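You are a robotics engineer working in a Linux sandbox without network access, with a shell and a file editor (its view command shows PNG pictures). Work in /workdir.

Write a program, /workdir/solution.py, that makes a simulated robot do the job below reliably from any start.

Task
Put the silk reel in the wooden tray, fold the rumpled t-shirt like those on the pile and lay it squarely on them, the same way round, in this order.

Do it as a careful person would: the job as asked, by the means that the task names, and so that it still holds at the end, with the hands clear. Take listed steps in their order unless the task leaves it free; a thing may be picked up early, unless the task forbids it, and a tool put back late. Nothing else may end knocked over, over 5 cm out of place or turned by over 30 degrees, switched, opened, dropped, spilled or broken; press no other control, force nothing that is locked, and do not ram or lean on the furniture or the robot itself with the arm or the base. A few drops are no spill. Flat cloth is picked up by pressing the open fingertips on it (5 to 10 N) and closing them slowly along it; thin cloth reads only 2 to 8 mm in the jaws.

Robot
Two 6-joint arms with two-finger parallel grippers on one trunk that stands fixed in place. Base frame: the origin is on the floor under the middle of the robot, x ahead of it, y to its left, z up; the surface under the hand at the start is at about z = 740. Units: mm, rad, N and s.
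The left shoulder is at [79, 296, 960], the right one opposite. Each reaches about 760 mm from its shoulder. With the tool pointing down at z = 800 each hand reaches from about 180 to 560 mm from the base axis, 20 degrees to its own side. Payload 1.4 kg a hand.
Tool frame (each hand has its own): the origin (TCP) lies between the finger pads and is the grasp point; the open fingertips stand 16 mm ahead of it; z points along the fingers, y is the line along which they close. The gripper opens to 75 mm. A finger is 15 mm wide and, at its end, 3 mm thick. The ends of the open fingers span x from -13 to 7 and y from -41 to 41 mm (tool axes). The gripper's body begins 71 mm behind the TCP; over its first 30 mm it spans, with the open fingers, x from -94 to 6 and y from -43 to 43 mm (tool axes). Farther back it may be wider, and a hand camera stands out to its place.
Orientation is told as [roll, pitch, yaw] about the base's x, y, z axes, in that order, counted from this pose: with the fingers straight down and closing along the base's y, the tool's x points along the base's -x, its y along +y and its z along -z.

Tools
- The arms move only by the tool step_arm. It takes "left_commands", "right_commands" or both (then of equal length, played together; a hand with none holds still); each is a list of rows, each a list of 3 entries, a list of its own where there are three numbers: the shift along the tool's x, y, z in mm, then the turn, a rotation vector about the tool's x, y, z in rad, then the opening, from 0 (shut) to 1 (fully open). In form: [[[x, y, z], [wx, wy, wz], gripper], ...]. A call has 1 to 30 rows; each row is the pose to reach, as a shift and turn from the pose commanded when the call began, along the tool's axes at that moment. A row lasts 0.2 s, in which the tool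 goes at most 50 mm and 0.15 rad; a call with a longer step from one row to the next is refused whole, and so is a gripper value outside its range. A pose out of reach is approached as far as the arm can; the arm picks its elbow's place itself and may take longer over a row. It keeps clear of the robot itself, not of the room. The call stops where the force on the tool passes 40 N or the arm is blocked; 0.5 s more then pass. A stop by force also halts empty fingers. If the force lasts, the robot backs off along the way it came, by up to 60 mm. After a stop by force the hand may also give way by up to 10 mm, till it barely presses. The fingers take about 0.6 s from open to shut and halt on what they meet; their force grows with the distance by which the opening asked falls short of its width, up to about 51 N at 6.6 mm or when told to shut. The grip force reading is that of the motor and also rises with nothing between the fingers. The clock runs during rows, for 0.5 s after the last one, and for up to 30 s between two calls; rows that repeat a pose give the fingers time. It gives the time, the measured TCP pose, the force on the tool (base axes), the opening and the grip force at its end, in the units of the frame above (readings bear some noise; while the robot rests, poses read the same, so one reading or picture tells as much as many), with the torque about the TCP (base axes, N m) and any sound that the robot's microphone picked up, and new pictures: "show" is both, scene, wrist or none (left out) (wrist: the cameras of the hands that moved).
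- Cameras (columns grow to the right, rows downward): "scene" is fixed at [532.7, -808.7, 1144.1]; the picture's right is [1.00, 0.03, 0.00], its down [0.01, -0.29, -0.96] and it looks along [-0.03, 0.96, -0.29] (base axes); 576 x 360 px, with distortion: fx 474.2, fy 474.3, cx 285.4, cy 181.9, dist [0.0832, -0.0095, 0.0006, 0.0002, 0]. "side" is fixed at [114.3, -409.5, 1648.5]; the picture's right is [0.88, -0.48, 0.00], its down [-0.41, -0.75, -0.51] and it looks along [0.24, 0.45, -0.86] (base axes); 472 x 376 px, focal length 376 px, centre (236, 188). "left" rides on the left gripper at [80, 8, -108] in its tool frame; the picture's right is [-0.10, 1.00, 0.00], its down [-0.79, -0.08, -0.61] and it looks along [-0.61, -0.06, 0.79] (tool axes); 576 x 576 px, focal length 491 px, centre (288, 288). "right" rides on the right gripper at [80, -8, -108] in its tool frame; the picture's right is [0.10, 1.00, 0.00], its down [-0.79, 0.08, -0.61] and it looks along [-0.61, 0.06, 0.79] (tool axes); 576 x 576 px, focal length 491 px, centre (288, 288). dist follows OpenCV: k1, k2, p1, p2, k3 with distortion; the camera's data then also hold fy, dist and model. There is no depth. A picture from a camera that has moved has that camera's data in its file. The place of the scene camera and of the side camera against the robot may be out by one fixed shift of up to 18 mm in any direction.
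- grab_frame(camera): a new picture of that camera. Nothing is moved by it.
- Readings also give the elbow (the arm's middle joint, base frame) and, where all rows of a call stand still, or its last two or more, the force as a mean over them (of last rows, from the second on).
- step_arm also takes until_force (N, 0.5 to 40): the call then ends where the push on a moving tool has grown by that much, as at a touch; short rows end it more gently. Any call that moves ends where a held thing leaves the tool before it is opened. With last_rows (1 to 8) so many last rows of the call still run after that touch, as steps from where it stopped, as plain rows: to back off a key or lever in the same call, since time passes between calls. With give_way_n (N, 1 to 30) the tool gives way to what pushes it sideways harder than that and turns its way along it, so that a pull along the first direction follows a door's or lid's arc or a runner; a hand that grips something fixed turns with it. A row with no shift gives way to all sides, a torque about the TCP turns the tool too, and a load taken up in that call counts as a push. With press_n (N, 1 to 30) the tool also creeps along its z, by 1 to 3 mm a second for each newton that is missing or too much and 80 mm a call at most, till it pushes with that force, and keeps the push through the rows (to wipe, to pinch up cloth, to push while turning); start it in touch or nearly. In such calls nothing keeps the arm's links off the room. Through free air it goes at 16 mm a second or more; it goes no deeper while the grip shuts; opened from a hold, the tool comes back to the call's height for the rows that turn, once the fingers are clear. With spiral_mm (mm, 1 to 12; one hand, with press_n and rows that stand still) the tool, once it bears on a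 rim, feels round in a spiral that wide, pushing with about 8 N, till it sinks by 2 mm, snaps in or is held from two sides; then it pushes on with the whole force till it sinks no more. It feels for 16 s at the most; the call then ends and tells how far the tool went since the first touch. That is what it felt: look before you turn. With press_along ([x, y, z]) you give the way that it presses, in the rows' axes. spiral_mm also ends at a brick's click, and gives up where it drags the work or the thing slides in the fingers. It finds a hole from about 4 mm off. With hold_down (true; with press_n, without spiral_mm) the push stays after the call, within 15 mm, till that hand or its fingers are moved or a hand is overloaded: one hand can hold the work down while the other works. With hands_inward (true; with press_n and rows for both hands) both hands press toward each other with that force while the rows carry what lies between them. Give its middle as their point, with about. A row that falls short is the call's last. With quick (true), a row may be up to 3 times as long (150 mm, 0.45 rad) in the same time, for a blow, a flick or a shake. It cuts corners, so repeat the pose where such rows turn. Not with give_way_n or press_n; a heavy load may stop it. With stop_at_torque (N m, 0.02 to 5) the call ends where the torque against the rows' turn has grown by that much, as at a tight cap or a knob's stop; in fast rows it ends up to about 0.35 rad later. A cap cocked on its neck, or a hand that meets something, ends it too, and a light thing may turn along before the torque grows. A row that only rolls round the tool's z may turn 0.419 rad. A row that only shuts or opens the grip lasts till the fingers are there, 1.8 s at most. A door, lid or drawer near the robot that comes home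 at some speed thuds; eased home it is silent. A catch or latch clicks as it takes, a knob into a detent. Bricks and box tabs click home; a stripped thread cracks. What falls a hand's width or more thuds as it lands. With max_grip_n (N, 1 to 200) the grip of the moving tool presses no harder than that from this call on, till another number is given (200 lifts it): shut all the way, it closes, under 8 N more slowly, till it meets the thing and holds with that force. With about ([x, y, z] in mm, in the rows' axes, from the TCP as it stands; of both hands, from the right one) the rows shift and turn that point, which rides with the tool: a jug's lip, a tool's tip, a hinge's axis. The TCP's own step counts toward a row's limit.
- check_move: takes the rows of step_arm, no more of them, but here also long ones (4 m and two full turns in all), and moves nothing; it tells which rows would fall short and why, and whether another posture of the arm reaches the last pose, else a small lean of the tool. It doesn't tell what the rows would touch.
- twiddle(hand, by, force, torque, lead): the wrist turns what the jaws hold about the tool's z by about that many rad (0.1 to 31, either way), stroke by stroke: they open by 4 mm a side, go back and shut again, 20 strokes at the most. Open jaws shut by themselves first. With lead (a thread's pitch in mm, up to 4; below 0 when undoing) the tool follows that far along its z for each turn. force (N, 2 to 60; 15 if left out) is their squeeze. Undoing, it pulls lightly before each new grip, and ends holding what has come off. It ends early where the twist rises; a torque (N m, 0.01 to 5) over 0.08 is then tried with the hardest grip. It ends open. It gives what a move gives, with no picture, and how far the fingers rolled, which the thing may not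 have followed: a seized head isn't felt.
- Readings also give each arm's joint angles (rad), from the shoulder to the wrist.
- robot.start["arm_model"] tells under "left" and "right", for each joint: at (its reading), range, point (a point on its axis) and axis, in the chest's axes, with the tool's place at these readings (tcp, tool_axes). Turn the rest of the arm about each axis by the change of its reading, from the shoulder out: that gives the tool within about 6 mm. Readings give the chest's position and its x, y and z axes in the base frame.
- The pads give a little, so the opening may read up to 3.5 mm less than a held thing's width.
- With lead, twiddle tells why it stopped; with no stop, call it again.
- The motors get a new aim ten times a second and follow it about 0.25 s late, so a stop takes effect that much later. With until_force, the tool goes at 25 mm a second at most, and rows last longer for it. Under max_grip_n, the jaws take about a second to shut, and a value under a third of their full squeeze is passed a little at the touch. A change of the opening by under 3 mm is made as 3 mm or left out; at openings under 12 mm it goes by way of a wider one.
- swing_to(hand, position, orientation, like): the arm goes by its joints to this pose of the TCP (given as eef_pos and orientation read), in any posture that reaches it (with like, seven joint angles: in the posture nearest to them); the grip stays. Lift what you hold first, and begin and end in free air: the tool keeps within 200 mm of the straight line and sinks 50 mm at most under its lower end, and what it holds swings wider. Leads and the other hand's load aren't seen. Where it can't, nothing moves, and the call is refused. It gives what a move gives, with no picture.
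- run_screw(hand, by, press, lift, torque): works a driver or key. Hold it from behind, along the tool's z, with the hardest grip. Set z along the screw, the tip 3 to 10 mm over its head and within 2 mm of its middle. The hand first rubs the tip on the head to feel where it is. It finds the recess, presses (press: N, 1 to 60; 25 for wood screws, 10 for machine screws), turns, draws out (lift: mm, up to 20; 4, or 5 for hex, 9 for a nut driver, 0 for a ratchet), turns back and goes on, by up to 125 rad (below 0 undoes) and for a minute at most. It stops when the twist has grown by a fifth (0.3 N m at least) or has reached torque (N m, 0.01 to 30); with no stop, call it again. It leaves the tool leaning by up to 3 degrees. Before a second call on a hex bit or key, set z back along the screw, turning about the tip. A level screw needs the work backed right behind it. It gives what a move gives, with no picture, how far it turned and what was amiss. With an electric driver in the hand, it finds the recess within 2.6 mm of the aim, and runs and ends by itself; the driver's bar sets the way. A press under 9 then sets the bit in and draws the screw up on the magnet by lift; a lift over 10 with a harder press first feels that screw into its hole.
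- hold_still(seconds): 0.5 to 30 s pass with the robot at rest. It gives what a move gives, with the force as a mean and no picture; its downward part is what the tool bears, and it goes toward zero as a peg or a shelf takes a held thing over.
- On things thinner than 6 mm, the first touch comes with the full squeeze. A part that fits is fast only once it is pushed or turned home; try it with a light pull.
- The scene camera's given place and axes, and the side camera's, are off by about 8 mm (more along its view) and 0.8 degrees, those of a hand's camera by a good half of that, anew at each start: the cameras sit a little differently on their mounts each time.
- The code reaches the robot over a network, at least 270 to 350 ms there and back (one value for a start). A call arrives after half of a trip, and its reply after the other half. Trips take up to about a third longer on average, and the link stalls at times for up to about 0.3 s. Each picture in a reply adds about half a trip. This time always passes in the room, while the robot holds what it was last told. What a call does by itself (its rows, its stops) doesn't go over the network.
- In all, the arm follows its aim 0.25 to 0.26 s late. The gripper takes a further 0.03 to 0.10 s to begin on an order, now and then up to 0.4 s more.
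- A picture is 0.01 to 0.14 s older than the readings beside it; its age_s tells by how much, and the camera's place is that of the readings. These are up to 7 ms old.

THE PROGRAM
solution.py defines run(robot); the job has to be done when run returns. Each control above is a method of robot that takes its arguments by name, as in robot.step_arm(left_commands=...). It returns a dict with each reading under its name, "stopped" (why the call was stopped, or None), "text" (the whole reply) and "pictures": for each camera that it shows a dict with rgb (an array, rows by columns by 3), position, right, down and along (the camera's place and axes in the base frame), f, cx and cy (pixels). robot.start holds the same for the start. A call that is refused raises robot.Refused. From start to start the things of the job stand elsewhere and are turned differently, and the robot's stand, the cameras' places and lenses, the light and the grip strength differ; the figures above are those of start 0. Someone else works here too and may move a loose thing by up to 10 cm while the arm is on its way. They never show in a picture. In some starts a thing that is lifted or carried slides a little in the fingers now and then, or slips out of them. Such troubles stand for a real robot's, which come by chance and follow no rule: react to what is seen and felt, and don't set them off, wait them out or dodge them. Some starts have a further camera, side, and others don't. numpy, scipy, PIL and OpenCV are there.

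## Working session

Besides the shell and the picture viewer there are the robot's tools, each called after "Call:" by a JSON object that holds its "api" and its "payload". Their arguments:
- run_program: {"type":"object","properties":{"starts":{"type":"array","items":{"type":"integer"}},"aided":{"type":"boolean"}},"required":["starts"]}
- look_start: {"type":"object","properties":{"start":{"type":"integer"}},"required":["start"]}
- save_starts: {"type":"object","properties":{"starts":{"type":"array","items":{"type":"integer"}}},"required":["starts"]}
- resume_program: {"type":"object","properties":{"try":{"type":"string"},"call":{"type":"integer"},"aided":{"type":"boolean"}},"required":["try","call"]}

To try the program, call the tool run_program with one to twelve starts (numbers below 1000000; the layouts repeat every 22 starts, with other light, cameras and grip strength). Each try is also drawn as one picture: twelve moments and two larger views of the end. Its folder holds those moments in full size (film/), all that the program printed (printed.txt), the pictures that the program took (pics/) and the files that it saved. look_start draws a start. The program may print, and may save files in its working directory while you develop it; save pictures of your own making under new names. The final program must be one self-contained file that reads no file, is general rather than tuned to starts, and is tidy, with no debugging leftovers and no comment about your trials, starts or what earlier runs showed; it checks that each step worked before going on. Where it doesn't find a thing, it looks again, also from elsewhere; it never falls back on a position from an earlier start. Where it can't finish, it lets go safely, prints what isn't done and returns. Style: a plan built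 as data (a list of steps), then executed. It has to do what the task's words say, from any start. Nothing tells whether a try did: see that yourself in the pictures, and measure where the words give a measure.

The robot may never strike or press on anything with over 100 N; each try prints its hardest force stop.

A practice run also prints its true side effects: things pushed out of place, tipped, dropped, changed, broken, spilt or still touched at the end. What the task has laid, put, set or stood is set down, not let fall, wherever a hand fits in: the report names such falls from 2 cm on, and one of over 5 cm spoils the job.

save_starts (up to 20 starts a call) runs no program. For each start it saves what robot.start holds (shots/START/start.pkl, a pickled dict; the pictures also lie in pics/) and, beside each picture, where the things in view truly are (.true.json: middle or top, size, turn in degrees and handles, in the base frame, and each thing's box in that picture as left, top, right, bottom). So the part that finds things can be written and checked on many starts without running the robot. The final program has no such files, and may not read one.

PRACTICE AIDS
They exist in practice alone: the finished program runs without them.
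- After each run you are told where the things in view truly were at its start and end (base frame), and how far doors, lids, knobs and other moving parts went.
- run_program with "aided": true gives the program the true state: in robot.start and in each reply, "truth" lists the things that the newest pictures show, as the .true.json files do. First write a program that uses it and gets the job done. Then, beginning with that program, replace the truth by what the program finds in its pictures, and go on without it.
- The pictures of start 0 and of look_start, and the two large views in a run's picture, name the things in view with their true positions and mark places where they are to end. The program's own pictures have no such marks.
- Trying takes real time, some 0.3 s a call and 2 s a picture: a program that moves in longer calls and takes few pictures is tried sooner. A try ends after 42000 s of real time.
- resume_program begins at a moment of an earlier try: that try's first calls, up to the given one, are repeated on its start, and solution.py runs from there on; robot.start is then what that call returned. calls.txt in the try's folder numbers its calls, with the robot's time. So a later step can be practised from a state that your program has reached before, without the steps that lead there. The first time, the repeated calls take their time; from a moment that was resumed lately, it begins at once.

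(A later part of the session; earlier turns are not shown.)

View /workdir/dev/t.png

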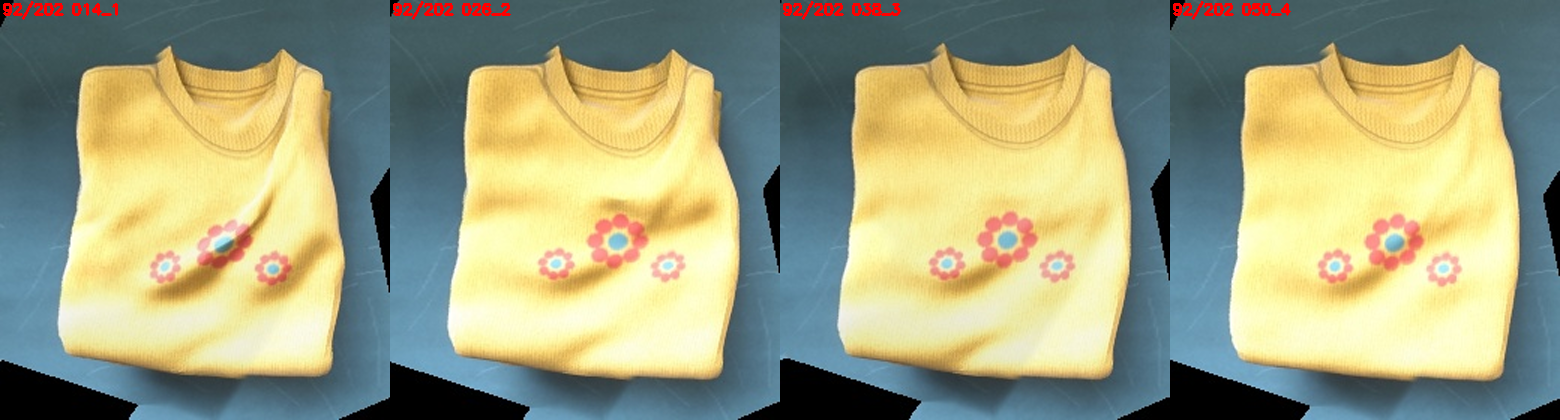

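```bash
cd /workdir/dev; cat src/00_head.py src/10_geometry.py src/12_paths.py src/40_rig.py
```

```text
"""Put the silk reel in the tray, fold the t-shirt and lay it on the pile."""
from collections import namedtuple
from contextlib import suppress
from itertools import product

import cv2
import numpy as np
from scipy.linalg import block_diag
from scipy.ndimage import map_coordinates
from scipy.optimize import least_squares
from scipy.spatial.transform import Rotation

cv2.setNumThreads(1)

HANDS = ("left", "right")
SIDE = {"left": 1.0, "right": -1.0}
OTHER = {"left": "right", "right": "left"}
TABLE_Z, TABLE_FRONT = 740.0, 200.0      # the top, and from where on it is in easy reach
OPEN = 75.0


class Trouble(Exception):
    """A step cannot be finished."""


class Stopped(Trouble):
    """A move was cut short."""


# ---------------------------------------------------------------- geometry and kinematics

Pose = namedtuple("Pose", "p R")
DOWN = np.diag([-1.0, 1.0, -1.0])
TIP = np.array([-2.0, 0.0, 16.0])            # middle between the fingertips, from the TCP in tool axes
WRIST_TO_TIP = TIP + [44.0, 0.0, 166.3]
UPPER_ARM, FOREARM = 264.0, np.hypot(245.0, 60.0)
LINK_OFFSETS = np.array([(0, 0, 0), (20, 0, 0), (0, 0, UPPER_ARM), (245, 0, 60), (0, 0, -74), (0, 0, 0)])
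JOINT_AXES = (2, 1, 1, 1, 0, 2)
JOINT_ZEROS = np.array([0, 0, -np.pi / 2, -np.pi / 2, 0, 0])
JOINT_LOW = np.array([-2.55, -1.50, 0.30, -1.55, -1.55, -2.07])
JOINT_HIGH = np.array([2.55, 2.02, 3.02, 1.55, 1.55, 2.07])


def turned(axis, angle):
    """The turn about a base axis (0, 1 or 2), for one angle or an array of them."""
    i, j = (axis + 1) % 3, (axis + 2) % 3
    R = np.zeros(np.shape(angle) + (3, 3))
    R[..., axis, axis] = 1
    R[..., i, i] = R[..., j, j] = np.cos(angle)
    R[..., j, i], R[..., i, j] = np.sin(angle), -np.sin(angle)
    return R


def rotvec(R):
    return Rotation.from_matrix(R).as_rotvec()


def norm(v):
    return float(np.linalg.norm(v))


def unit(v):
    return np.asarray(v, float) / max(norm(v), 1e-9)


def wrap(a):
    return (a + np.pi) % (2 * np.pi) - np.pi


def heading(v):
    return np.arctan2(np.asarray(v)[..., 1], np.asarray(v)[..., 0])


def direction(a):
    return np.array([np.cos(a), np.sin(a)])


def resampled(track, times, new_times):
    return np.column_stack([np.interp(new_times, times, column) for column in np.transpose(track)])


def at_height(xy, h):
    """The point h mm over the table at xy, for one place or many."""
    return np.insert(np.asarray(xy, float)[..., :2], 2, TABLE_Z + h, axis=-1)


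def shoulder(hand):
    return np.array([60.0, 300.0 * SIDE[hand], 960.0])


def azimuth(hand, p):
    return heading(np.asarray(p)[:2] - shoulder(hand)[:2])


def reach(hand, p):
    return norm(np.asarray(p)[:2] - shoulder(hand)[:2])


def attitude(yaw, tilt=0.0):
    """Fingers down, the camera facing along yaw, then the fingertips swung out that way by tilt."""
    return turned(2, yaw) @ turned(1, -np.asarray(tilt)) @ DOWN


def angles_of(R):
    """The yaw and the tilt of an attitude."""
    yaw = wrap(heading(R[:, 1]) - np.pi / 2)
    return yaw, np.arctan2(R[:2, 2] @ direction(yaw), -R[2, 2])


def forward(hand, q):
    """The fingertips' pose at joint angles q (one set or many), with each link's origin and axes."""
    p, R = shoulder(hand) + np.zeros(q.shape[:-1] + (3,)), np.eye(3)
    origins, frames = [], []
    for joint, axis in enumerate(JOINT_AXES):
        p = p + R @ LINK_OFFSETS[joint]
        R = R @ turned(axis, q[..., joint] + JOINT_ZEROS[joint])
        origins.append(p)
        frames.append(R)
    return Pose(p + R @ DOWN @ WRIST_TO_TIP, R @ DOWN), origins, frames


def inverse(hand, pose):
    """The joint angles for a fingertip pose; a pose too far away gives a stretched arm."""
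    w = pose.p - pose.R @ WRIST_TO_TIP - shoulder(hand)
    swing = heading(w)
    A = turned(2, -swing) @ pose.R
    lean = np.arcsin(np.clip(A[1, 2], -1, 1))
    pitch = np.arctan2(-A[0, 2], -A[2, 2])
    G = turned(0, -lean) @ turned(1, -pitch) @ A @ DOWN
    r, z = np.hypot(w[0], w[1]) - 20 + 74 * np.sin(pitch), w[2] + 74 * np.cos(pitch)
    bend = np.arccos(np.clip((r * r + z * z - UPPER_ARM ** 2 - FOREARM ** 2) / (2 * UPPER_ARM * FOREARM), -1, 1))
    lift = np.arctan2(r, z) - np.arctan2(FOREARM * np.sin(bend), UPPER_ARM + FOREARM * np.cos(bend))
    elbow = bend + np.arctan2(60, 245)
    return np.array([swing, lift, elbow, pitch + np.pi - lift - elbow, lean, heading(G[:, 0])])


def load_torques(origins, frames, point, weight):
    """The torque (N m) about each joint of a weight (N) that hangs at a point."""
    torques = []
    for origin, frame, axis in zip(origins, frames, JOINT_AXES):
        lever = point - origin
        torques.append(lever[..., 0] * frame[..., 1, axis] - lever[..., 1] * frame[..., 0, axis])
    return 1e-3 * weight * np.stack(torques, axis=-1)


def weight_torques(hand, q):
    """The torque of the arm's own weight about each joint."""
    tool, origins, frames = forward(hand, q)
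    parts = ((11.8, (origins[1] + origins[2]) / 2, 1), (9.8, (origins[2] + origins[3]) / 2, 2),
             (13.7, origins[4] + 60 * tool.R[..., 2], 4))
    return sum(load_torques(origins, frames, centre, weight) * (np.arange(6) <= last) for weight, centre, last in parts)


def bent(q, torques, errors):
    """The angles at which the links truly stand when the joints read q."""
    return q + errors[:6] + torques * [0, errors[6], errors[7], errors[8], errors[8], 0]


# ---------------------------------------------------------------- planning the way of both arms
# A goal is a place for the fingertips with a wished yaw and tilt, and both fingertips level (no roll).
# Its slack tells how much each may be missed: mm across, mm in height, and rad of yaw, tilt and roll.
# With a point (in tool axes, from the fingertips), the place is meant for that point.

Goal = namedtuple("Goal", "p yaw tilt slack point", defaults=(np.zeros(3),))
ROAM, LOOK = (60, 12, 2.0, 1.5, 2.0), (8, 8, 0.08, 0.05, 0.2)
CARRY, LEVEL = (0.7, 0.7, 0.5, 0.6, 1.0), (0.5, 0.5, 0.2, 0.3, 0.01)
KNOT_SPACING, JOINT_STEP, WRIST_TURN = 35.0, 0.3, 1.85
PLATFORM = (np.array([0.0, 0.0, 845.5]), np.array([165.0, 900.0, 26.5]))      # under the shoulders: middle, half sizes
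SIDE_ROOM = 490.0          # an arm swings out no farther than this, unless the table was seen to go on

# An arm as balls (link, x, y, z, radius): the fingers, the hand with its camera, the wrist, the forearm and the upper arm.
BALLS = np.array([(5, -36, 0, -146, 24), (5, -39, 42, -91, 14), (5, -39, -42, -91, 14), (5, 41, 48, -98, 20),
                  (5, 41, -48, -98, 20), (5, 0, 0, -51, 32), (5, 0, 0, 0, 34), (5, -64, 0, -53, 10),
                  (5, -122, 0, -44, 18), (4, 55, 0, 0, 38), (4, 106, 0, 0, 42), (3, 0, 0, 0, 44)]
                 + [(2, x, 0, 60, 36) for x in (200, 155, 110, 65, 20)]
                 + [(1, 0, 0, z, 45) for z in (50, 105, 160, 215)] + [(2, 0, 0, 0, 56)], float)
RADII = BALLS[:, 4]
HAND_PART, LOWER_PART, UPPER_PART = slice(0, 10), slice(0, 13), slice(17, 21)


def ball_centres(hand, q):
    _, origins, frames = forward(hand, q)
    return np.stack([origins[int(ball[0])] + frames[int(ball[0])] @ ball[1:4] for ball in BALLS], axis=-2)


def ball_gaps(a, b, radii_a, radii_b):
    """For each ball of a, the gap to the nearest ball of b."""
    squares = (a * a).sum(axis=-1)[..., None] + (b * b).sum(axis=-1)[..., None, :] - 2 * a @ b.swapaxes(-1, -2)
    return (np.sqrt(np.maximum(squares, 1e-6)) - radii_b).min(axis=-1) - radii_a


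def box_gaps(points, middle, half):
    """How far points lie outside a box; inside it is negative."""
    beyond = abs(points - middle) - half
    return np.linalg.norm(np.maximum(beyond, 0), axis=-1) + np.minimum(beyond.max(axis=-1), 0)


def crowding(room, wanted, scale):
    return (np.maximum(wanted - room, 0) / scale) ** 2


def shortcomings(arms, q, goals, margin):
    """How badly the joint angles (..., knot, hand, joint) miss the goals or crowd joint ends and obstacles."""
    terms, centres = [], []
    for index, hand in enumerate(HANDS):
        own, goal = q[..., index, :], goals[hand]
        tip = arms[hand].true_pose(own)
        terms += [(tip.p + (tip.R @ goal.point[..., None])[..., 0] - goal.p) / goal.slack[:, [0, 0, 1]],
                  (wrap(heading(tip.R[..., 1]) - np.pi / 2 - goal.yaw) / goal.slack[:, 2])[..., None],
                  (tip.R[..., 2] - attitude(goal.yaw, goal.tilt)[..., 2]) / goal.slack[:, 3:4],
                  tip.R[..., 2, 1:2] / goal.slack[:, 4:],
                  crowding(np.minimum(own - JOINT_LOW, JOINT_HIGH - own), 0.14 + margin / 300, 0.035),
                  crowding(own[..., 2:3], 0.9, 0.4)]
        centres.append(ball_centres(hand, own))
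        near, radii = centres[-1][..., HAND_PART, :], RADII[HAND_PART]
        to_platform = box_gaps(centres[-1][..., LOWER_PART, :], *PLATFORM) - RADII[LOWER_PART]
        to_pile = box_gaps(near, *arms[hand].pile)
        to_arm = ball_gaps(near, centres[-1][..., UPPER_PART, :], radii, RADII[UPPER_PART])
        to_shoulder = np.minimum(*(np.linalg.norm(np.maximum(near - shoulder(side), [-np.inf, -np.inf, 0]), axis=-1)
                                   for side in HANDS))
        terms += [crowding(gap, wanted + margin, scale) for gap, wanted, scale in
                  ((to_platform, 24, 7), (to_shoulder - radii, 92, 7), (to_arm, 30, 10),
                   ((near[..., 2] - radii)[..., 1:] - TABLE_Z, 40, 10), ((to_pile - radii)[..., 1:], 22, 6))]
        terms.append(crowding(arms[hand].side_room - SIDE[hand] * centres[-1][..., 1] - RADII, 0, 4))
    apart = 40 + margin + 0.4 * np.maximum(*(goals[hand].slack[:, :1] for hand in HANDS))
    return np.concatenate(terms + [crowding(ball_gaps(*centres, RADII, RADII), apart, 10)], axis=-1)


def within_turn(hand, goal):
    """The goal with no more of its yaw than the wrist can give."""
    outward = azimuth(hand, goal.p)
    return goal._replace(yaw=np.clip(goal.yaw, outward - WRIST_TURN, outward + WRIST_TURN))


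def knots_through(arms, stations, way):
    """Goals at short steps from where the hands are through the stations; a hand left out stays."""
    last = {hand: arms[hand].goal for hand in HANDS}
    knots = {hand: [] for hand in HANDS}
    for station in stations:
        ends = {hand: within_turn(hand, station.get(hand, last[hand])) for hand in HANDS}
        count = max(int(norm(ends[hand].p - last[hand].p) / KNOT_SPACING + abs(ends[hand].yaw - last[hand].yaw) / 0.4)
                    for hand in HANDS) + 1
        for hand in HANDS:
            a, b = last[hand], ends[hand]
            for s in np.arange(1, count + 1) / count:
                slack = way if way and s < 1 and hand in station else b.slack
                p, yaw, tilt, point = (u + (v - u) * s for u, v in zip((*a[:3], a.point), (*b[:3], b.point)))
                knots[hand].append(Goal(p, yaw, tilt, slack, point))
        last = ends
    return knots


def first_guess(hand, goal):
    """Joint angles for a goal, with the fingers swung outward as far as reach demands."""
    outward = azimuth(hand, goal.p)
    for swing in np.arange(0, 1.6, 0.1):
        R = turned(2, outward) @ turned(1, -swing) @ turned(2, -outward) @ attitude(goal.yaw, goal.tilt)
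        q = inverse(hand, Pose(goal.p, R))
        if q[2] > 0.7 and q[3] < 1.45:
            break
    return np.clip(q, JOINT_LOW + 0.2, JOINT_HIGH - 0.1)


def smooth_path(arms, knots, margin=0.0):
    """The joint angles (knot, hand, joint) that best meet the knots on a smooth way from the present ones."""
    goals = {hand: Goal(*map(np.array, zip(*knots[hand]))) for hand in HANDS}
    q = np.array([[first_guess(hand, goal) for goal in knots[hand]] for hand in HANDS]).swapaxes(0, 1)
    start, count = np.array([[arms[hand].q for hand in HANDS]]), len(q)
    steps = np.kron(np.eye(count) - np.eye(count, k=-1), np.eye(12)) / JOINT_STEP
    stiffness, nudges = steps.T @ steps, 1e-5 * np.eye(13, 12, k=-1).reshape(13, 1, 2, 6)

    def cost(path):
        return np.sum(shortcomings(arms, path, goals, margin) ** 2) + np.sum((steps @ (path - start).ravel()) ** 2)

    best, damping = cost(q), 30.0
    for _ in range(60):
        misses = shortcomings(arms, q + nudges, goals, margin)
        slopes = (misses[1:] - misses[0]).swapaxes(0, 1) / 1e-5
        curvature = block_diag(*(slopes @ slopes.swapaxes(1, 2))) + stiffness
        gradient = (slopes @ misses[0][..., None]).ravel() + stiffness @ (q - start).ravel()
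        while damping < 1e8:
            trial = q - np.linalg.solve(curvature + damping * np.eye(q.size), gradient).reshape(q.shape)
            if cost(trial) < best:
                break
            damping *= 4
        else:
            break
        gain, q, damping = best - cost(trial), trial, damping / 3
        best -= gain
        if gain < 0.002 * count and damping < 100:
            break
    return q


def postures(arms, stations):
    """For each of many stations, the best joint angles of both arms and how badly they meet it."""
    goals = {hand: Goal(*map(np.array, zip(*(station[hand] for station in stations)))) for hand in HANDS}
    q = np.array([[first_guess(hand, station[hand]) for hand in HANDS] for station in stations])
    nudges, damping = 1e-5 * np.eye(13, 12, k=-1).reshape(13, 1, 2, 6), np.full(len(q), 30.0)
    best = np.sum(shortcomings(arms, q, goals, 0) ** 2, axis=1)
    for _ in range(14):
        misses = shortcomings(arms, q + nudges, goals, 0)
        slopes = (misses[1:] - misses[0]).swapaxes(0, 1) / 1e-5
        curvature = slopes @ slopes.swapaxes(1, 2) + damping[:, None, None] * np.eye(12)
        trial = q - np.linalg.solve(curvature, slopes @ misses[0][..., None]).reshape(q.shape)
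        cost = np.sum(shortcomings(arms, trial, goals, 0) ** 2, axis=1)
        better = cost < best
        q[better], best[better] = trial[better], cost[better]
        damping *= np.where(better, 0.4, 8)
    return q, best


def facing(hand, place, closing):
    """The yaw nearest to the arm's own heading at which the jaws close along a heading."""
    outward = azimuth(hand, place)
    return outward + wrap(2 * (closing - np.pi / 2 - outward)) / 2


def shifted(station, shift, slack=None):
    return {hand: goal._replace(p=goal.p + shift, slack=slack or goal.slack) for hand, goal in station.items()}


def lifted(station, h, slack=None):
    return shifted(station, [0, 0, h], slack)


# ---------------------------------------------------------------- moving the arms

ROW_TIME, ROW_SHIFT, ROW_TURN = 0.2, 46.0, 0.135
JOINT_STIFFNESS = np.array([80.0, 80.0, 80.0, 10.0, 10.0, 10.0])        # N m per rad
JOINT_FRICTION = np.array([0.004, 0.013, 0.008, 0.007, 0.006, 0.006])   # by which a joint trails its command, in rad


class Arm:
    """What is known of one arm: its errors, the angles q that it should read, and those that it was told."""

    def __init__(self, hand, q, opening):
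        self.hand, self.opening = hand, opening
        self.errors, self.clear, self.side_room = USUAL_ERRORS.copy(), None, SIDE_ROOM
        self.pile, self.held_from = PLATFORM, None
        self.rest_at(q)

    def rest_at(self, q):
        self.q = self.told = q
        tip = self.true_pose(q)
        yaw, tilt = angles_of(tip.R)
        self.goal = Goal(tip.p, q[0] + wrap(yaw - q[0]), tilt, LOOK)

    def true_pose(self, q):
        return forward(self.hand, bent(q, weight_torques(self.hand, q), self.errors))[0]

    def leading(self, path):
        """The commands for a path: they run ahead of it by as much as friction holds the joints back."""
        lead, commands = np.clip(self.told - self.q, -JOINT_FRICTION, JOINT_FRICTION), []
        for before, q in zip([self.q, *path], path):
            lead = np.clip(lead + 1.5 * (q - before), -JOINT_FRICTION, JOINT_FRICTION)
            commands.append(q + lead)
        return commands

    def pressing(self, force):
        """The command that presses the fingertips straight down where they are."""
        tip, origins, frames = forward(self.hand, self.q)
        torques = load_torques(origins, frames, tip.p, force)
        return self.q + torques / JOINT_STIFFNESS + JOINT_FRICTION * np.tanh(torques / 0.1)

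    def rows(self, commands, openings):
        start, poses = forward(self.hand, self.told)[0], forward(self.hand, np.array(commands))[0]
        shifts = (poses.p - poses.R @ TIP - start.p + start.R @ TIP) @ start.R
        return [[shift.tolist(), turn.tolist(), float(opening / OPEN)]
                for shift, turn, opening in zip(shifts, rotvec(start.R.T @ poses.R), openings)]


class Rig:
    """Both arms, moved together along planned paths."""

    def __init__(self, robot):
        self.robot, self.reply = robot, robot.start
        self.arms = {hand: Arm(hand, inverse(hand, self.reading(hand)), OPEN if self.width(hand) > 40 else 0.0)
                     for hand in HANDS}

    def reading(self, hand):
        R = Rotation.from_euler("xyz", self.reply[hand + "_orientation"]).as_matrix() @ DOWN
        return Pose(np.array(self.reply[hand + "_eef_pos"]) + R @ TIP, R)

    def pose(self, hand):
        """Where the fingertips truly are."""
        return self.arms[hand].true_pose(inverse(hand, self.reading(hand)))

    def width(self, hand):
        return self.reply[hand + "_gripper_width"]

    def views(self):
        pictures = self.reply.get("pictures") or {}
        return [View(self.arms[hand], pictures[hand], self.reading(hand)) for hand in HANDS if hand in pictures]

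    def restart(self, hands=HANDS):
        """Sets the commands to where the hands are, so that shifts count from a known pose."""
        for hand in hands:
            pose = self.reading(hand)
            self.arms[hand].rest_at(inverse(hand, pose))
            try:
                self.reply = self.robot.swing_to(hand=hand, position=(pose.p - pose.R @ TIP).tolist(),
                                                 orientation=Rotation.from_matrix(pose.R @ DOWN).as_euler("xyz").tolist())
            except self.robot.Refused:
                continue

    def play(self, commands, openings=None, **options):
        """Runs one call, with a row for each command. Raises Stopped if it is cut short."""
        for hand, track in commands.items():
            arm = self.arms[hand]
            widths = (openings or {}).get(hand, [arm.opening] * len(track))
            options[hand + "_commands"] = arm.rows(track, widths)
            arm.told, arm.opening = track[-1], widths[-1]
        self.reply = self.robot.step_arm(**options)
        stopped = self.reply["stopped"] or next((key for key in self.reply if "out of reach" in key), None)
        if stopped:
            self.restart(commands)
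            raise Stopped(stopped)

    def in_rows(self, path, speed):
        """The commands of both arms for a path, at steps that fit into a row."""
        knots, needs = {}, []
        for index, (hand, arm) in enumerate(self.arms.items()):
            coarse = [arm.told, *arm.leading(path[:, index])]
            knots[hand] = resampled(coarse, np.arange(len(coarse)), np.linspace(0, len(path), 8 * len(path) + 1))
            tips = forward(hand, knots[hand])[0]
            needs += [np.linalg.norm(np.diff(tips.p - tips.R @ TIP, axis=0), axis=1) / min(speed * ROW_TIME, ROW_SHIFT),
                      np.linalg.norm(rotvec(tips.R[:-1].swapaxes(1, 2) @ tips.R[1:]), axis=1) / ROW_TURN]
        times = np.r_[0, np.cumsum(np.max(needs, axis=0) + 1e-4)]
        rows = np.linspace(0, times[-1], int(times[-1]) + 2)[1:]
        return {hand: resampled(knots[hand], times, rows) for hand in HANDS}

    def in_reach(self, commands):
        count = len(commands["left"])
        picked = np.unique(np.linspace(0, count - 1, min(count, 30)).round().astype(int))
        rows = {hand + "_commands": arm.rows(commands[hand][picked], [arm.opening] * 30) for hand, arm in self.arms.items()}
        return "fall short" not in self.robot.check_move(**rows)["text"]

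    def plan(self, stations, way, speed):
        """The knots, path and commands of the first way on which the arms keep well apart, else of the best one."""
        detours, best, widest = [()], None, -np.inf
        if way is ROAM:
            parked = {hand: viewpoint(hand, *PARKING) for hand in stations[0]}
            detours += [(parked,)] + [(parked, {hand: goal}) for hand, goal in stations[0].items() if len(parked) > 1]
        for margin, detour in product((0, 12, 28), detours):
            knots = knots_through(self.arms, (*detour, *stations), way)
            path = smooth_path(self.arms, knots, margin)
            commands = self.in_rows(path, speed)
            gap = ball_gaps(*(ball_centres(hand, commands[hand]) for hand in HANDS), RADII, RADII).min()
            if gap > widest + 3 and self.in_reach(commands):
                best, widest = (knots, path, commands), gap
            if widest > 15:
                break
        if not best:
            raise Trouble("the arms find no way")
        return best

    def move(self, *stations, speed=200, way=None, rest=0, show="none", jaws=None, **options):
        """Takes the hands through the stations, each a goal for one hand or both; their jaws may open on the way."""
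        knots, path, commands = self.plan(stations, way, speed)
        count = len(commands["left"])
        rows = np.minimum(np.arange(count + rest), count - 1)
        parts = np.array_split(rows, -(-len(rows) // 30))
        widths = {hand: np.linspace(arm.opening, jaws if jaws and hand in stations[-1] else arm.opening, count)
                  for hand, arm in self.arms.items()}
        for part in parts:
            self.play({hand: commands[hand][part] for hand in HANDS}, {hand: widths[hand][part] for hand in HANDS},
                      show=show if part is parts[-1] else "none", **options)
        for index, (hand, arm) in enumerate(self.arms.items()):
            arm.q, arm.goal = path[-1, index], knots[hand][-1]

    def set_jaws(self, hands, openings):
        """Steps the jaws through the openings while the hands stand still."""
        with suppress(Stopped):
            self.play({hand: [self.arms[hand].told] * len(openings) for hand in hands}, {hand: openings for hand in hands})

    def look(self, station):
        """Takes the hands to the station, through free air, and returns what their cameras show."""
        self.move(station, speed=230, way=ROAM, rest=1, show="wrist")
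        return {view.arm.hand: view for view in self.views()}

    def backed_off(self, station, distance):
        """The station with each hand drawn back along its fingers."""
        whole = {hand: station.get(hand, arm.goal) for hand, arm in self.arms.items()}
        axes = {hand: self.arms[hand].true_pose(q).R[:, 2] for hand, q in zip(HANDS, postures(self.arms, [whole])[0][0])}
        return {hand: goal._replace(p=goal.p - distance * axes[hand], slack=(*goal.slack[:3], 0.1, goal.slack[4]),
                                    tilt=np.arctan2(axes[hand][:2] @ direction(goal.yaw), -axes[hand][2]))
                for hand, goal in station.items()}

    def goals(self, hands=HANDS):
        return {hand: self.arms[hand].goal for hand in hands}

    def open_with_next_move(self, hands=HANDS, opening=OPEN):
        for hand in hands:
            self.arms[hand].opening = opening


def check_hold(rig, hands=HANDS, least=0.6):
    for hand in hands:
        if rig.width(hand) < least:
            raise Trouble(f"the {hand} hand is empty")


def set_down(rig, station):
    """Lowers what the hands hold until it is felt to rest: it may have slid in the fingers, and a first touch may be friction."""
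    rig.move(lifted(station, 40), speed=120)
    for _ in range(2):
        with suppress(Stopped):
            return rig.move(station, speed=18, rest=1, until_force=12)


def let_go_safely(rig):
    """Takes what the hands hold back to where it lay, opens them there and lifts them clear."""
    shut = {hand: arm.held_from for hand, arm in rig.arms.items() if arm.opening == 0 and arm.held_from}
    loaded = {hand: goal for hand, goal in shut.items() if rig.width(hand) > 0.6}
    empty = {hand: arm.goal for hand, arm in rig.arms.items() if hand not in loaded and arm.goal.p[2] < TABLE_Z + 90}

    def lay_back():
        here = rig.goals(loaded)
        if any(norm((here[hand].p - loaded[hand].p)[:2]) > 20 for hand in loaded):
            rise = max(TABLE_Z + 110 - min(goal.p[2] for goal in here.values()), 0)
            rig.move(lifted(here, rise, CARRY), lifted(loaded, 100), speed=120, way=CARRY)
        set_down(rig, loaded)

    def open_jaws(hands):
        for hand in hands:
            rig.set_jaws([hand], [min(rig.width(hand) + 20, OPEN)])

    for hands, action in ((empty, lambda: open_jaws(empty)), (empty, lambda: rig.move(lifted(empty, 90, CARRY))),
                          (loaded, lay_back), (loaded, lambda: open_jaws(loaded)),
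                          (loaded, lambda: rig.move(lifted(rig.goals(loaded), 90, CARRY)))):
        try:
            if hands:
                action()
        except (Trouble, rig.robot.Refused) as trouble:
            print("While letting go:", trouble)
    rig.open_with_next_move()
```

```bash
cd /workdir/dev; cat src/70_reel.py src/80_cloth.py harness.py
```

```text
# ---------------------------------------------------------------- the reel

EASY_REACH, CARRY_HEIGHT = 650.0, 100.0
FIRM = (0.5, 0.5, 0.1, 0.03, 0.02)


def see_reel(job):
    job.reel = locate(job.rig, "silk reel", find_reel, job.reel, REEL_LENGTH / 2, ASLANT)


def see_tray(job, look=STEEPLY, hand=None):
    job.tray = locate(job.rig, "tray", find_tray, job.tray, TRAY_HEIGHT, look, hand)


def sees_reel_and_tray(job):
    see_tray(job)
    see_reel(job)
    return True


def within_tray(job):
    return bool(np.all(abs(job.tray.frame.of(job.reel.frame.origin)) < TRAY_SIZE / 2 - REEL_RADIUS))


def reel_is_in_tray(job):
    see_reel(job)
    see_tray(job)
    return within_tray(job)


def halfway_place(job):
    """A bare place that both hands reach."""
    places = np.mgrid[400:721:10, -250:251:10].reshape(2, -1).T.astype(float)
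    farthest = np.max([np.linalg.norm(places - shoulder(hand)[:2], axis=1) for hand in HANDS], axis=0)
    room = read_map(clearance(job.room.taken() | ~solid(job.room.seen, 10)), places)
    return places[np.argmin(crowding(room, 55, 10) + crowding(-farthest, -560, 60))]


def reel_hold(hand, place, floor, yaw, tilt):
    """The goal at which the fingers reach past the axis of a reel that rests at the place, so that it cannot shoot out."""
    return Goal(at_height(place + 24 * np.tan(tilt) * direction(yaw), floor + 10), yaw, tilt, FIRM)


def best_hold(rig, hand, reel, target):
    """The yaws at the reel and at the target, and the one tilt for both, that suit the arm best."""
    start = reel.frame.origin
    yaw = facing(hand, start, reel.frame.angle + np.pi / 2) if reel.lying else azimuth(hand, start)
    choices = [(yaw, azimuth(hand, target) + turn, tilt) for turn in (0, -0.6, 0.6, -1.2, 1.2)
               for tilt in (0.3, 0.45, 0.6, 0.75)]
    costs = [postures(rig.arms, [alone(hand, reel_hold(hand, place, 0, choice[end], choice[2])) for choice in choices])[1]
             for end, place in enumerate((start, target))]
    return choices[np.argmin(sum(costs) + [abs(choice[1] - azimuth(hand, target)) for choice in choices])]


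def take_reel(job, hand, floor, yaw, tilt):
    rig, place = job.rig, job.reel.frame.origin
    above = rig.backed_off({hand: reel_hold(hand, place, floor, yaw, tilt)}, 120)[hand]
    seen = reel_near([rig.look(alone(hand, above))[hand]], [place])
    if not seen or not seen.sure or seen.lying != job.reel.lying or norm(seen.frame.origin - place) > 24:
        raise Trouble("the reel is no longer where it was")
    hold = {hand: reel_hold(hand, (place + seen.frame.origin) / 2, floor, yaw, tilt)}
    rig.move(rig.backed_off(hold, 60), hold, speed=100, rest=1)
    rig.arms[hand].held_from = hold[hand]
    rig.set_jaws([hand], [50.0, 42.0, 0.0])
    rig.move(lifted(hold, CARRY_HEIGHT), speed=120)
    check_hold(rig, [hand], REEL_RADIUS)


def is_over_tray(job, view):
    """Whether the view shows no bare table where the tray should be."""
    inside = np.mgrid[-1:1:15j, -1:1:15j].reshape(2, -1).T * (TRAY_SIZE / 2 - 8)
    points = at_height(job.tray.frame.placed(inside), TRAY_HEIGHT / 2)
    return view.read(view.colours.table & (view.clear() > 0), points).mean() < 0.04


def carry_reel(job):
    """Takes the reel toward the tray; where no hand reaches both, to a place from which the other hand can.

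    Returns whether it went all the way."""
    rig, start, tray = job.rig, job.reel.frame.origin, job.tray.frame.origin
    hand = min(HANDS, key=lambda hand: max(reach(hand, start), reach(hand, tray)))
    direct = reach(hand, tray) < EASY_REACH and reach(hand, start) < EASY_REACH + 70
    direct = direct or nearer_hand(start) == nearer_hand(tray) or reach(nearer_hand(tray), start) < EASY_REACH + 40
    hand, target = (hand, tray) if direct else (nearer_hand(start), halfway_place(job))
    yaw, end_yaw, tilt = best_hold(rig, hand, job.reel, target)
    lower = (REEL_LENGTH / 2 - REEL_RADIUS) * job.reel.lying
    take_reel(job, hand, -lower, yaw, tilt)
    for _ in range(4):
        hold = {hand: reel_hold(hand, target, TRAY_FLOOR * direct - lower - 1, end_yaw, tilt)}
        view = rig.look(lifted(hold, CARRY_HEIGHT))[hand]
        check_hold(rig, [hand], REEL_RADIUS)
        if not direct or is_over_tray(job, view):
            break
        see_tray(job, PAST_A_LOAD, hand)
        target = job.tray.frame.origin
    else:
        raise Trouble("the hand does not get over the tray")
    job.reel = job.reel._replace(frame=Frame(target, end_yaw))
    rig.arms[hand].held_from = hold[hand]
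    set_down(rig, hold)
    rig.set_jaws([hand], [42.0, 50.0])
    clear = rig.backed_off(rig.goals([hand]), 60)
    rig.move(clear, lifted(clear, 50), speed=120)
    rig.open_with_next_move()
    return direct


def put_reel_in_tray(job):
    if not within_tray(job) and not carry_reel(job):
        see_reel(job)
        carry_reel(job)


# ---------------------------------------------------------------- handling cloth
# A spot is a goal for a pinch, measured from a place on the cloth's edge where "out" points away from the cloth.

Spot = namedtuple("Spot", "goal edge out opening")
HOVER = (4, 4, 0.2, 0.12, 0.06)


def spot(edge, out, inset, opening, yaw):
    return Spot(Goal(at_height(edge - inset * out, 0), yaw, 0.1, LEVEL), edge, out, opening)


def edge_shift(view, spot, level):
    """How much farther out than expected the view shows the spot's edge."""
    steps = np.arange(-45, 31.0)
    band = Frame(spot.edge, heading(spot.out)).placed(np.stack(np.meshgrid(steps, np.arange(-4, 5.0)), axis=-1))
    cloth, table = (view.read(layer, at_height(band, level)).mean(axis=0) for layer in (view.colours.cloth, view.colours.table))
    agreement = np.cumsum(cloth - table)
    best = agreement.argmax()
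    if agreement[best] < 4 or agreement[best] - agreement[-1] < 2:
        raise Trouble("the edge of the shirt is not where it was")
    return steps[best] + 0.5


def press_and_close(rig, station, force, level):
    """Presses the open fingertips on the cloth and closes them along it; takes that up again if a layer slips."""
    rig.move(lifted(station, 2 * level + 6), speed=150)
    arms = {hand: rig.arms[hand] for hand in station}
    for _ in range(3):
        try:
            rig.move(station, speed=100)
            rig.play({hand: [arm.told + share * (arm.pressing(force) - arm.told) for share in (0.2, 0.4, 0.6, 0.8, 1, 1)]
                      for hand, arm in arms.items()})
            steps = max(int(max(arm.opening for arm in arms.values()) - 7) // 8, 0)
            return rig.play({hand: [arm.told] * (steps + 1) for hand, arm in arms.items()},
                            {hand: [*np.linspace(arm.opening, min(arm.opening, 14), steps + 1)[1:], 0.0]
                             for hand, arm in arms.items()})
        except Stopped as stop:
            if "left the tool" not in str(stop):
                raise
            for hand, arm in arms.items():
                arm.opening = rig.width(hand) * (rig.width(hand) > 12)


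def pinch(rig, spots, force, level, least=1.5):
    """Pinches up cloth that lies about level mm high; a hand that misses tries again with a wider bite.

    Returns the spots as they were taken."""
    taken, waiting = {}, list(spots)
    for wider, wanted in ((0, least), (6, 0.85 * least), (12, 0.7 * least)):
        for hand in waiting:
            rig.open_with_next_move([hand], min(spots[hand].opening + wider, OPEN))
        edges = {hand: spots[hand].goal._replace(p=at_height((spots[hand].edge + spots[hand].goal.p[:2]) / 2, level)) for hand in waiting}
        views = rig.look(shifted(rig.backed_off(edges, 85), 0, HOVER))
        for hand in waiting:
            goal, _, out, opening = spots[hand]
            shift = (edge_shift(views[hand], spots[hand], level) - wider / 2) * out
            taken[hand] = spots[hand]._replace(goal=goal._replace(p=goal.p + [*shift, 0]), opening=opening + wider)
            rig.arms[hand].held_from = lifted({hand: taken[hand].goal}, level + 8)[hand]
        station = {hand: taken[hand].goal for hand in waiting}
        try:
            press_and_close(rig, station, force, level)
            rig.move(lifted(station, 10), speed=60)
        except Stopped:
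            rig.move(lifted(station, 10), speed=60)
        waiting = [hand for hand in station if not wanted <= rig.width(hand) < 20]
        if not waiting:
            return taken
        rig.set_jaws(waiting, [24.0])
        rig.move(lifted(rig.goals(waiting), 30))
    raise Trouble("the fingers get no hold of the shirt")


def let_go(rig, opening, sweep=np.zeros(2), apart=np.zeros(2)):
    """Opens both hands a little, strokes the pinched ridge flat along the sweep, and draws them up."""
    rig.set_jaws(HANDS, [opening])
    swept = {hand: goal._replace(p=goal.p + [*(sweep + SIDE[hand] * apart), 2], slack=CARRY) for hand, goal in rig.goals().items()}
    rig.move(swept, lifted(swept, 25), lifted(swept, 80), speed=120)
    rig.open_with_next_move()


def see_shirt(job, frame, targets, level):
    """Looks at pairs of places of a frame, then at whatever part of the shirt was not in view; notes its outline."""
    rig, views = job.rig, []
    for pair in targets:
        views += rig.look({hand: watching(hand, frame.at(*place), level) for hand, place in zip(HANDS, pair)}).values()
    beside_pile = clearance(painted(job.pile.frame.placed(FOLDED))) > 22
    for _ in range(3):
        seen = TableMap(views, level)
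        found = outlines(solid(seen.cloth & beside_pile, 4), 15000)
        if not found:
            views += gaze(rig, SURVEY)
            continue
        job.shirt = found[0]
        cut = job.shirt[read_map(clearance(solid(~seen.seen, 6)), job.shirt) < 5]
        if len(cut) < 12:
            return
        place = cut[len(cut) // 2]
        views.append(rig.look(alone(nearer_hand(place), watching(nearer_hand(place), place, level)))[nearer_hand(place)])
    if not found:
        raise Trouble("the shirt is not to be seen")


def span_at(points, a, axis=0):
    """The least and the greatest of the other coordinate where an outline crosses a line."""
    other = points[abs(points[:, axis] - a) < 6, 1 - axis]
    if not len(other):
        raise Trouble("the shirt has lost its shape")
    return other.min(), other.max()

# ---- development harness
import os, re, time, pickle, sys, json, traceback
np.set_printoptions(precision=1, suppress=True, linewidth=200)
RUN = os.path.basename(os.getcwd())
_m = re.search(r'start(\d+)', RUN)
START = int(_m.group(1)) if _m else 0
_log = open('log.txt', 'a')
TAP = None
def log(*a):
    print(*a, file=_log, flush=True)
def short(x): return str(np.round(x).astype(int).tolist()).replace(' ', '')
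class Tap:
    def __init__(s, robot):
        global TAP; TAP = s
        s.r = robot; s.start = robot.start; s.Refused = robot.Refused; s.n = 0; s.truth = robot.start.get('truth'); s.f = open('rec.pkl', 'wb')
        s.keep('start', {}, robot.start)
    def keep(s, name, k, r):
        c = dict(r); c.pop('text', None)
        c['pictures'] = {n: {**p, 'rgb': cv2.imencode('.png', p['rgb'], [cv2.IMWRITE_PNG_COMPRESSION, 1])[1]} for n, p in (r.get('pictures') or {}).items()}
        pickle.dump((name, k, c), s.f); s.f.flush()
    def __getattr__(s, name):
        def call(**k):
            t = time.time(); r = getattr(s.r, name)(**k); s.n += 1
            s.keep(name, k, r)
            if name == 'check_move':
                if 'every row' not in r['text']: log(s.n, 'CHECK', r['text'][:200])
                return r
            if r.get('truth'): s.truth = r['truth']
            extra = {a: b for a, b in r.items() if not a.startswith(('left_', 'right_', 'chest', 'taken')) and 'allow a turn' not in a and a not in ('t', 'text', 'truth', 'pictures', 'stopped', 'arm_model', 'stops so far')}
            log('#' * (not (r.get('stopped') or extra)) + str(s.n), name, 'real %.0f' % (time.time() - t), 't', r.get('t'), 'w', r.get('left_gripper_width'), r.get('right_gripper_width'), r.get('stopped') or '', extra or '')
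            return r
        return call
    def thing(s, name):
        return [t for t in s.truth or [] if t['name'].startswith(name) and 'centre' in t]
    def snap(s, label, cams=('scene',)):
        for c in cams:
            if c not in s.start['pictures']: c = 'scene'
            cv2.imwrite('s_%03d_%s.jpg' % (s.n, label), s.grab_frame(camera=c)['pictures'][c]['rgb'][..., ::-1])
def upright(views, F, a0, a1, u0, u1, h, k=1.0):
    A_, U = np.meshgrid(np.arange(a1, a0, -1 / k), np.arange(u1, u0, -1 / k), indexing='ij'); P = at_height(F.placed(np.dstack([A_, U])), h)
    acc, W = 0, 1e-20
    for v in views:
        px = v.project(P).astype('f4'); d = np.linalg.norm(P - v.camera.p, axis=2)
        w = cv2.remap(cv2.distanceTransform(v.clear(), cv2.DIST_L2, 3).clip(0, 25) / 25, px, None, 1) * ((v.camera.p[2] - P[..., 2]) / d) ** 8 * (300 / d) ** 2
        w = w ** 4; acc = acc + cv2.remap(v.rgb, px, None, 1) * w[..., None]; W = W + w
    return np.ascontiguousarray((acc / W[..., None]).astype('u1')[..., ::-1])
def truth_in(F):
    T = TAP.thing('rumpled')
    return '' if not T else 'sides %s top %d TRUE %s' % (short(np.linalg.norm(np.array(T[0]['corners'])[:, :2] - np.roll(T[0]['corners'], 1, 0)[:, :2], axis=1)), T[0]['top_z'] - 740, short(F.of(T[0]['own_corners'] + [T[0]['neck']])))
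def wrapped(name, after=None, before=None):
    f = globals()[name]
    def g(*a, **k):
        if before: before(*a, **k)
        r = f(*a, **k)
        if after: after(r, *a, **k)
        return r
    g.__name__ = name; globals()[name] = g
LAST = {}
_TM = TableMap.__init__
def _tm(s, views, h=2.0): LAST['views'] = list(views); _TM(s, views, h)
TableMap.__init__ = _tm
STAGE = ['']
def _seen(r, job, frame, targets, level=0):
    size = (-260, 260, -280, 150) if level < 6 else (-260, 260, -140, 140) if level < 10 else (-160, 160, -140, 140)
    if level == 3: size = (-260, 260, -280, 280)
    cv2.imwrite('o_%03d_%s.jpg' % (TAP.n, {3: 's', 4: 'a', 8: 'b', 14: 'c'}.get(level, 'x')), upright(LAST['views'], frame, *size, level + 4))
    L = frame.of(job.shirt); lo, hi = L[:, 0].min(), L[:, 0].max()
    log('  seen', len(LAST['views']), 'area %.0f a %.0f..%.0f' % (area(job.shirt) / 1000, lo, hi), *[short(span_at(L, a)) for a in np.linspace(lo + 25, hi - 50, 4)], truth_in(frame))
wrapped('see_shirt', _seen)
def _edge(r, view, s, level):
    LAST.setdefault('edges', []).append('%s%+.0f' % (view.arm.hand[0], r))
def _edge0(view, s, level):
    im = view.rgb[..., ::-1].copy()
    for side in (-1, 1): cv2.drawMarker(im, tuple(int(v) for v in view.project(at_height(s.goal.p[:2] + side * view.arm.opening / 2 * direction(s.goal.yaw + np.pi / 2), level))), (255, 0, 0), 0, 8, 1)
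    cv2.imwrite('p_%03d_%s%s.jpg' % (TAP.n, STAGE[0], view.arm.hand[0]), im[:288, 144:432])
wrapped('edge_shift', _edge, _edge0)
def where(rig, hands=HANDS):
    return ' '.join('%s off%s ang%s w%.1f' % (h[0], short(rig.pose(h).p + rig.pose(h).R @ rig.arms[h].goal.point - rig.arms[h].goal.p), short(np.degrees([*angles_of(rig.pose(h).R), np.arcsin(rig.pose(h).R[2, 1])])), rig.width(h)) for h in sorted(hands))
wrapped('press_and_close', lambda r, rig, station, *a, **k: log('  pinch', *LAST.pop('edges', []), where(rig, station)))
SNAPS = set()
def _hold(rig, hands=HANDS, *a):
    log('  hold', where(rig, hands))
    if STAGE[0] in SNAPS: TAP.snap(STAGE[0] + 'hold')
wrapped('check_hold', None, _hold)
def _go(rig, *a, **k):
    if STAGE[0] in 'A': log('  down', where(rig))
wrapped('let_go', None, _go)
wrapped('place_for_strip', lambda r, job: log('  place %.0f' % np.degrees(r[0].angle), short(r[0].origin), 'hem to %.0f' % r[0].of(r[1])[0]))
wrapped('locate', lambda r, rig, name, *a, **k: log('  ', name, short(r.frame.origin), '%.0f' % np.degrees(wrap(r.frame.angle)), 'lying' * r.lying, 'true', *[short(t['centre']) for t in TAP.thing({'silk reel': 'silk', 'tray': 'wooden', 'pile': 'folded'}[name])[:1]]))
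wrapped('best_hold', lambda r, rig, hand, reel, target: log('  carry', hand, 'to', short(target), short(np.degrees(r))))
wrapped('fit_strip', lambda r, job, *a: log('  fit %.0f' % np.degrees(r[0].angle - job.strip.angle), short(job.strip.of(r[0].origin)), 'miss %.1f' % r[1]))
_smooth = smooth_path
def smooth_path(arms, knots, margin=0.0):
    q = _smooth(arms, knots, margin); d = np.abs(np.diff(np.concatenate([[[arms[h].q for h in HANDS]], q]), axis=0))
    if d.max() > 0.9: log('   JUMP %.2f' % d.max(), [int(i) for i in np.unravel_index(d.argmax(), d.shape)], len(q))
    return q
def pack(x): return ('F', x.origin, x.angle) if isinstance(x, Frame) else ('S', pack(x.frame), x.sure, x.lying) if isinstance(x, Sight) else ('M', vars(x)) if isinstance(x, TableMap) else x
def unpack(x):
    if not isinstance(x, tuple): return x
    if x[0] == 'M': m = TableMap.__new__(TableMap); vars(m).update(x[1]); return m
    return Frame(*x[1:]) if x[0] == 'F' else Sight(unpack(x[1]), *x[2:])
def keep(job, label):
    pickle.dump(({h: (a.errors, a.clear) for h, a in job.rig.arms.items()}, {k: pack(v) for k, v in vars(job).items() if k not in ('rig', 'views')}), open('state_%s.pkl' % label, 'wb')); log('#STATE', label, TAP.n)
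    pickle.dump({h: (a.errors, a.clear) for h, a in job.rig.arms.items()}, open('cal.pkl', 'wb'))
def restore(job, src, label):
    arms, state = pickle.load(open('/workdir/runs/%s/state_%s.pkl' % (src, label), 'rb'))
    for h, a in job.rig.arms.items(): a.errors, a.clear = arms[h]
    vars(job).update({k: unpack(v) for k, v in state.items()}); job.rig.restart()
    old = job.others; sh, re_ = job.shirt, job.reel
    if old is None: job.shirt, job.reel = job.first_outline, Sight(Frame(job.first_reel, 0), True)
    job.matches = 99; knows_the_table(job); job.shirt, job.reel = sh, re_
    if old is not None: job.others = old
    if job.landing is None and job.strip: job.landing = job.strip.at(-10, 0)
def final_look(job):
    F = job.pile.frame; views = inspect(job.rig, 'right', F.at(10, 0), 70)
    views.append(job.rig.look(alone('right', watching('right', F.origin, 60, 0, Look(210, 0.25, 0.6, 0.48))))['right'])
    im = upright(views[:2], F, -160, 160, -140, 140, 70)
    cv2.polylines(im, [np.int32([140, 160] - FOLDED[:, ::-1])], True, (255, 0, 0), 1)
    cv2.imwrite('o_999_end.jpg', im); cv2.imwrite('w_999_end.jpg', views[2].rgb[..., ::-1]); TAP.snap('end')
    P = TAP.thing('folded'); T = TAP.thing('rumpled')
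    if P and T:
        G = Frame(json.load(open('/workdir/dev/layouts.json'))[str(START % 22)]['folded']['centre'], 0)
        log('  end', truth_in(G), 'box', short(G.of(T[0]['corners'])), 'pile', short(G.of(P[0]['centre'])))
wrapped('overhang', lambda r, job: log('  overhang', short(r)))
wrapped('knows_the_table', lambda r, job: log('  matches', job.matches, 'room', *['%.0f' % a.side_room for a in job.rig.arms.values()], r))
def print(*a, file=None, **k):
    import builtins
    builtins.print(*a, file=file, **k) if file else log('  SAYS', *a)

CLOSE = set()
_play = Rig.play
def _play2(rig, commands, openings=None, **k):
    closing = openings and any(w[-1] == 0 for w in openings.values()) and STAGE[0] in CLOSE
    def shot(tag):
        for h in commands: cv2.imwrite('q_%03d_%s%s%s.jpg' % (TAP.n, STAGE[0], h[0], tag), TAP.grab_frame(camera=h)['pictures'][h]['rgb'][80:320, 168:408, ::-1])
    if closing: shot('0')
    _play(rig, commands, openings, **k)
    if closing: shot('1')
Rig.play = _play2
```

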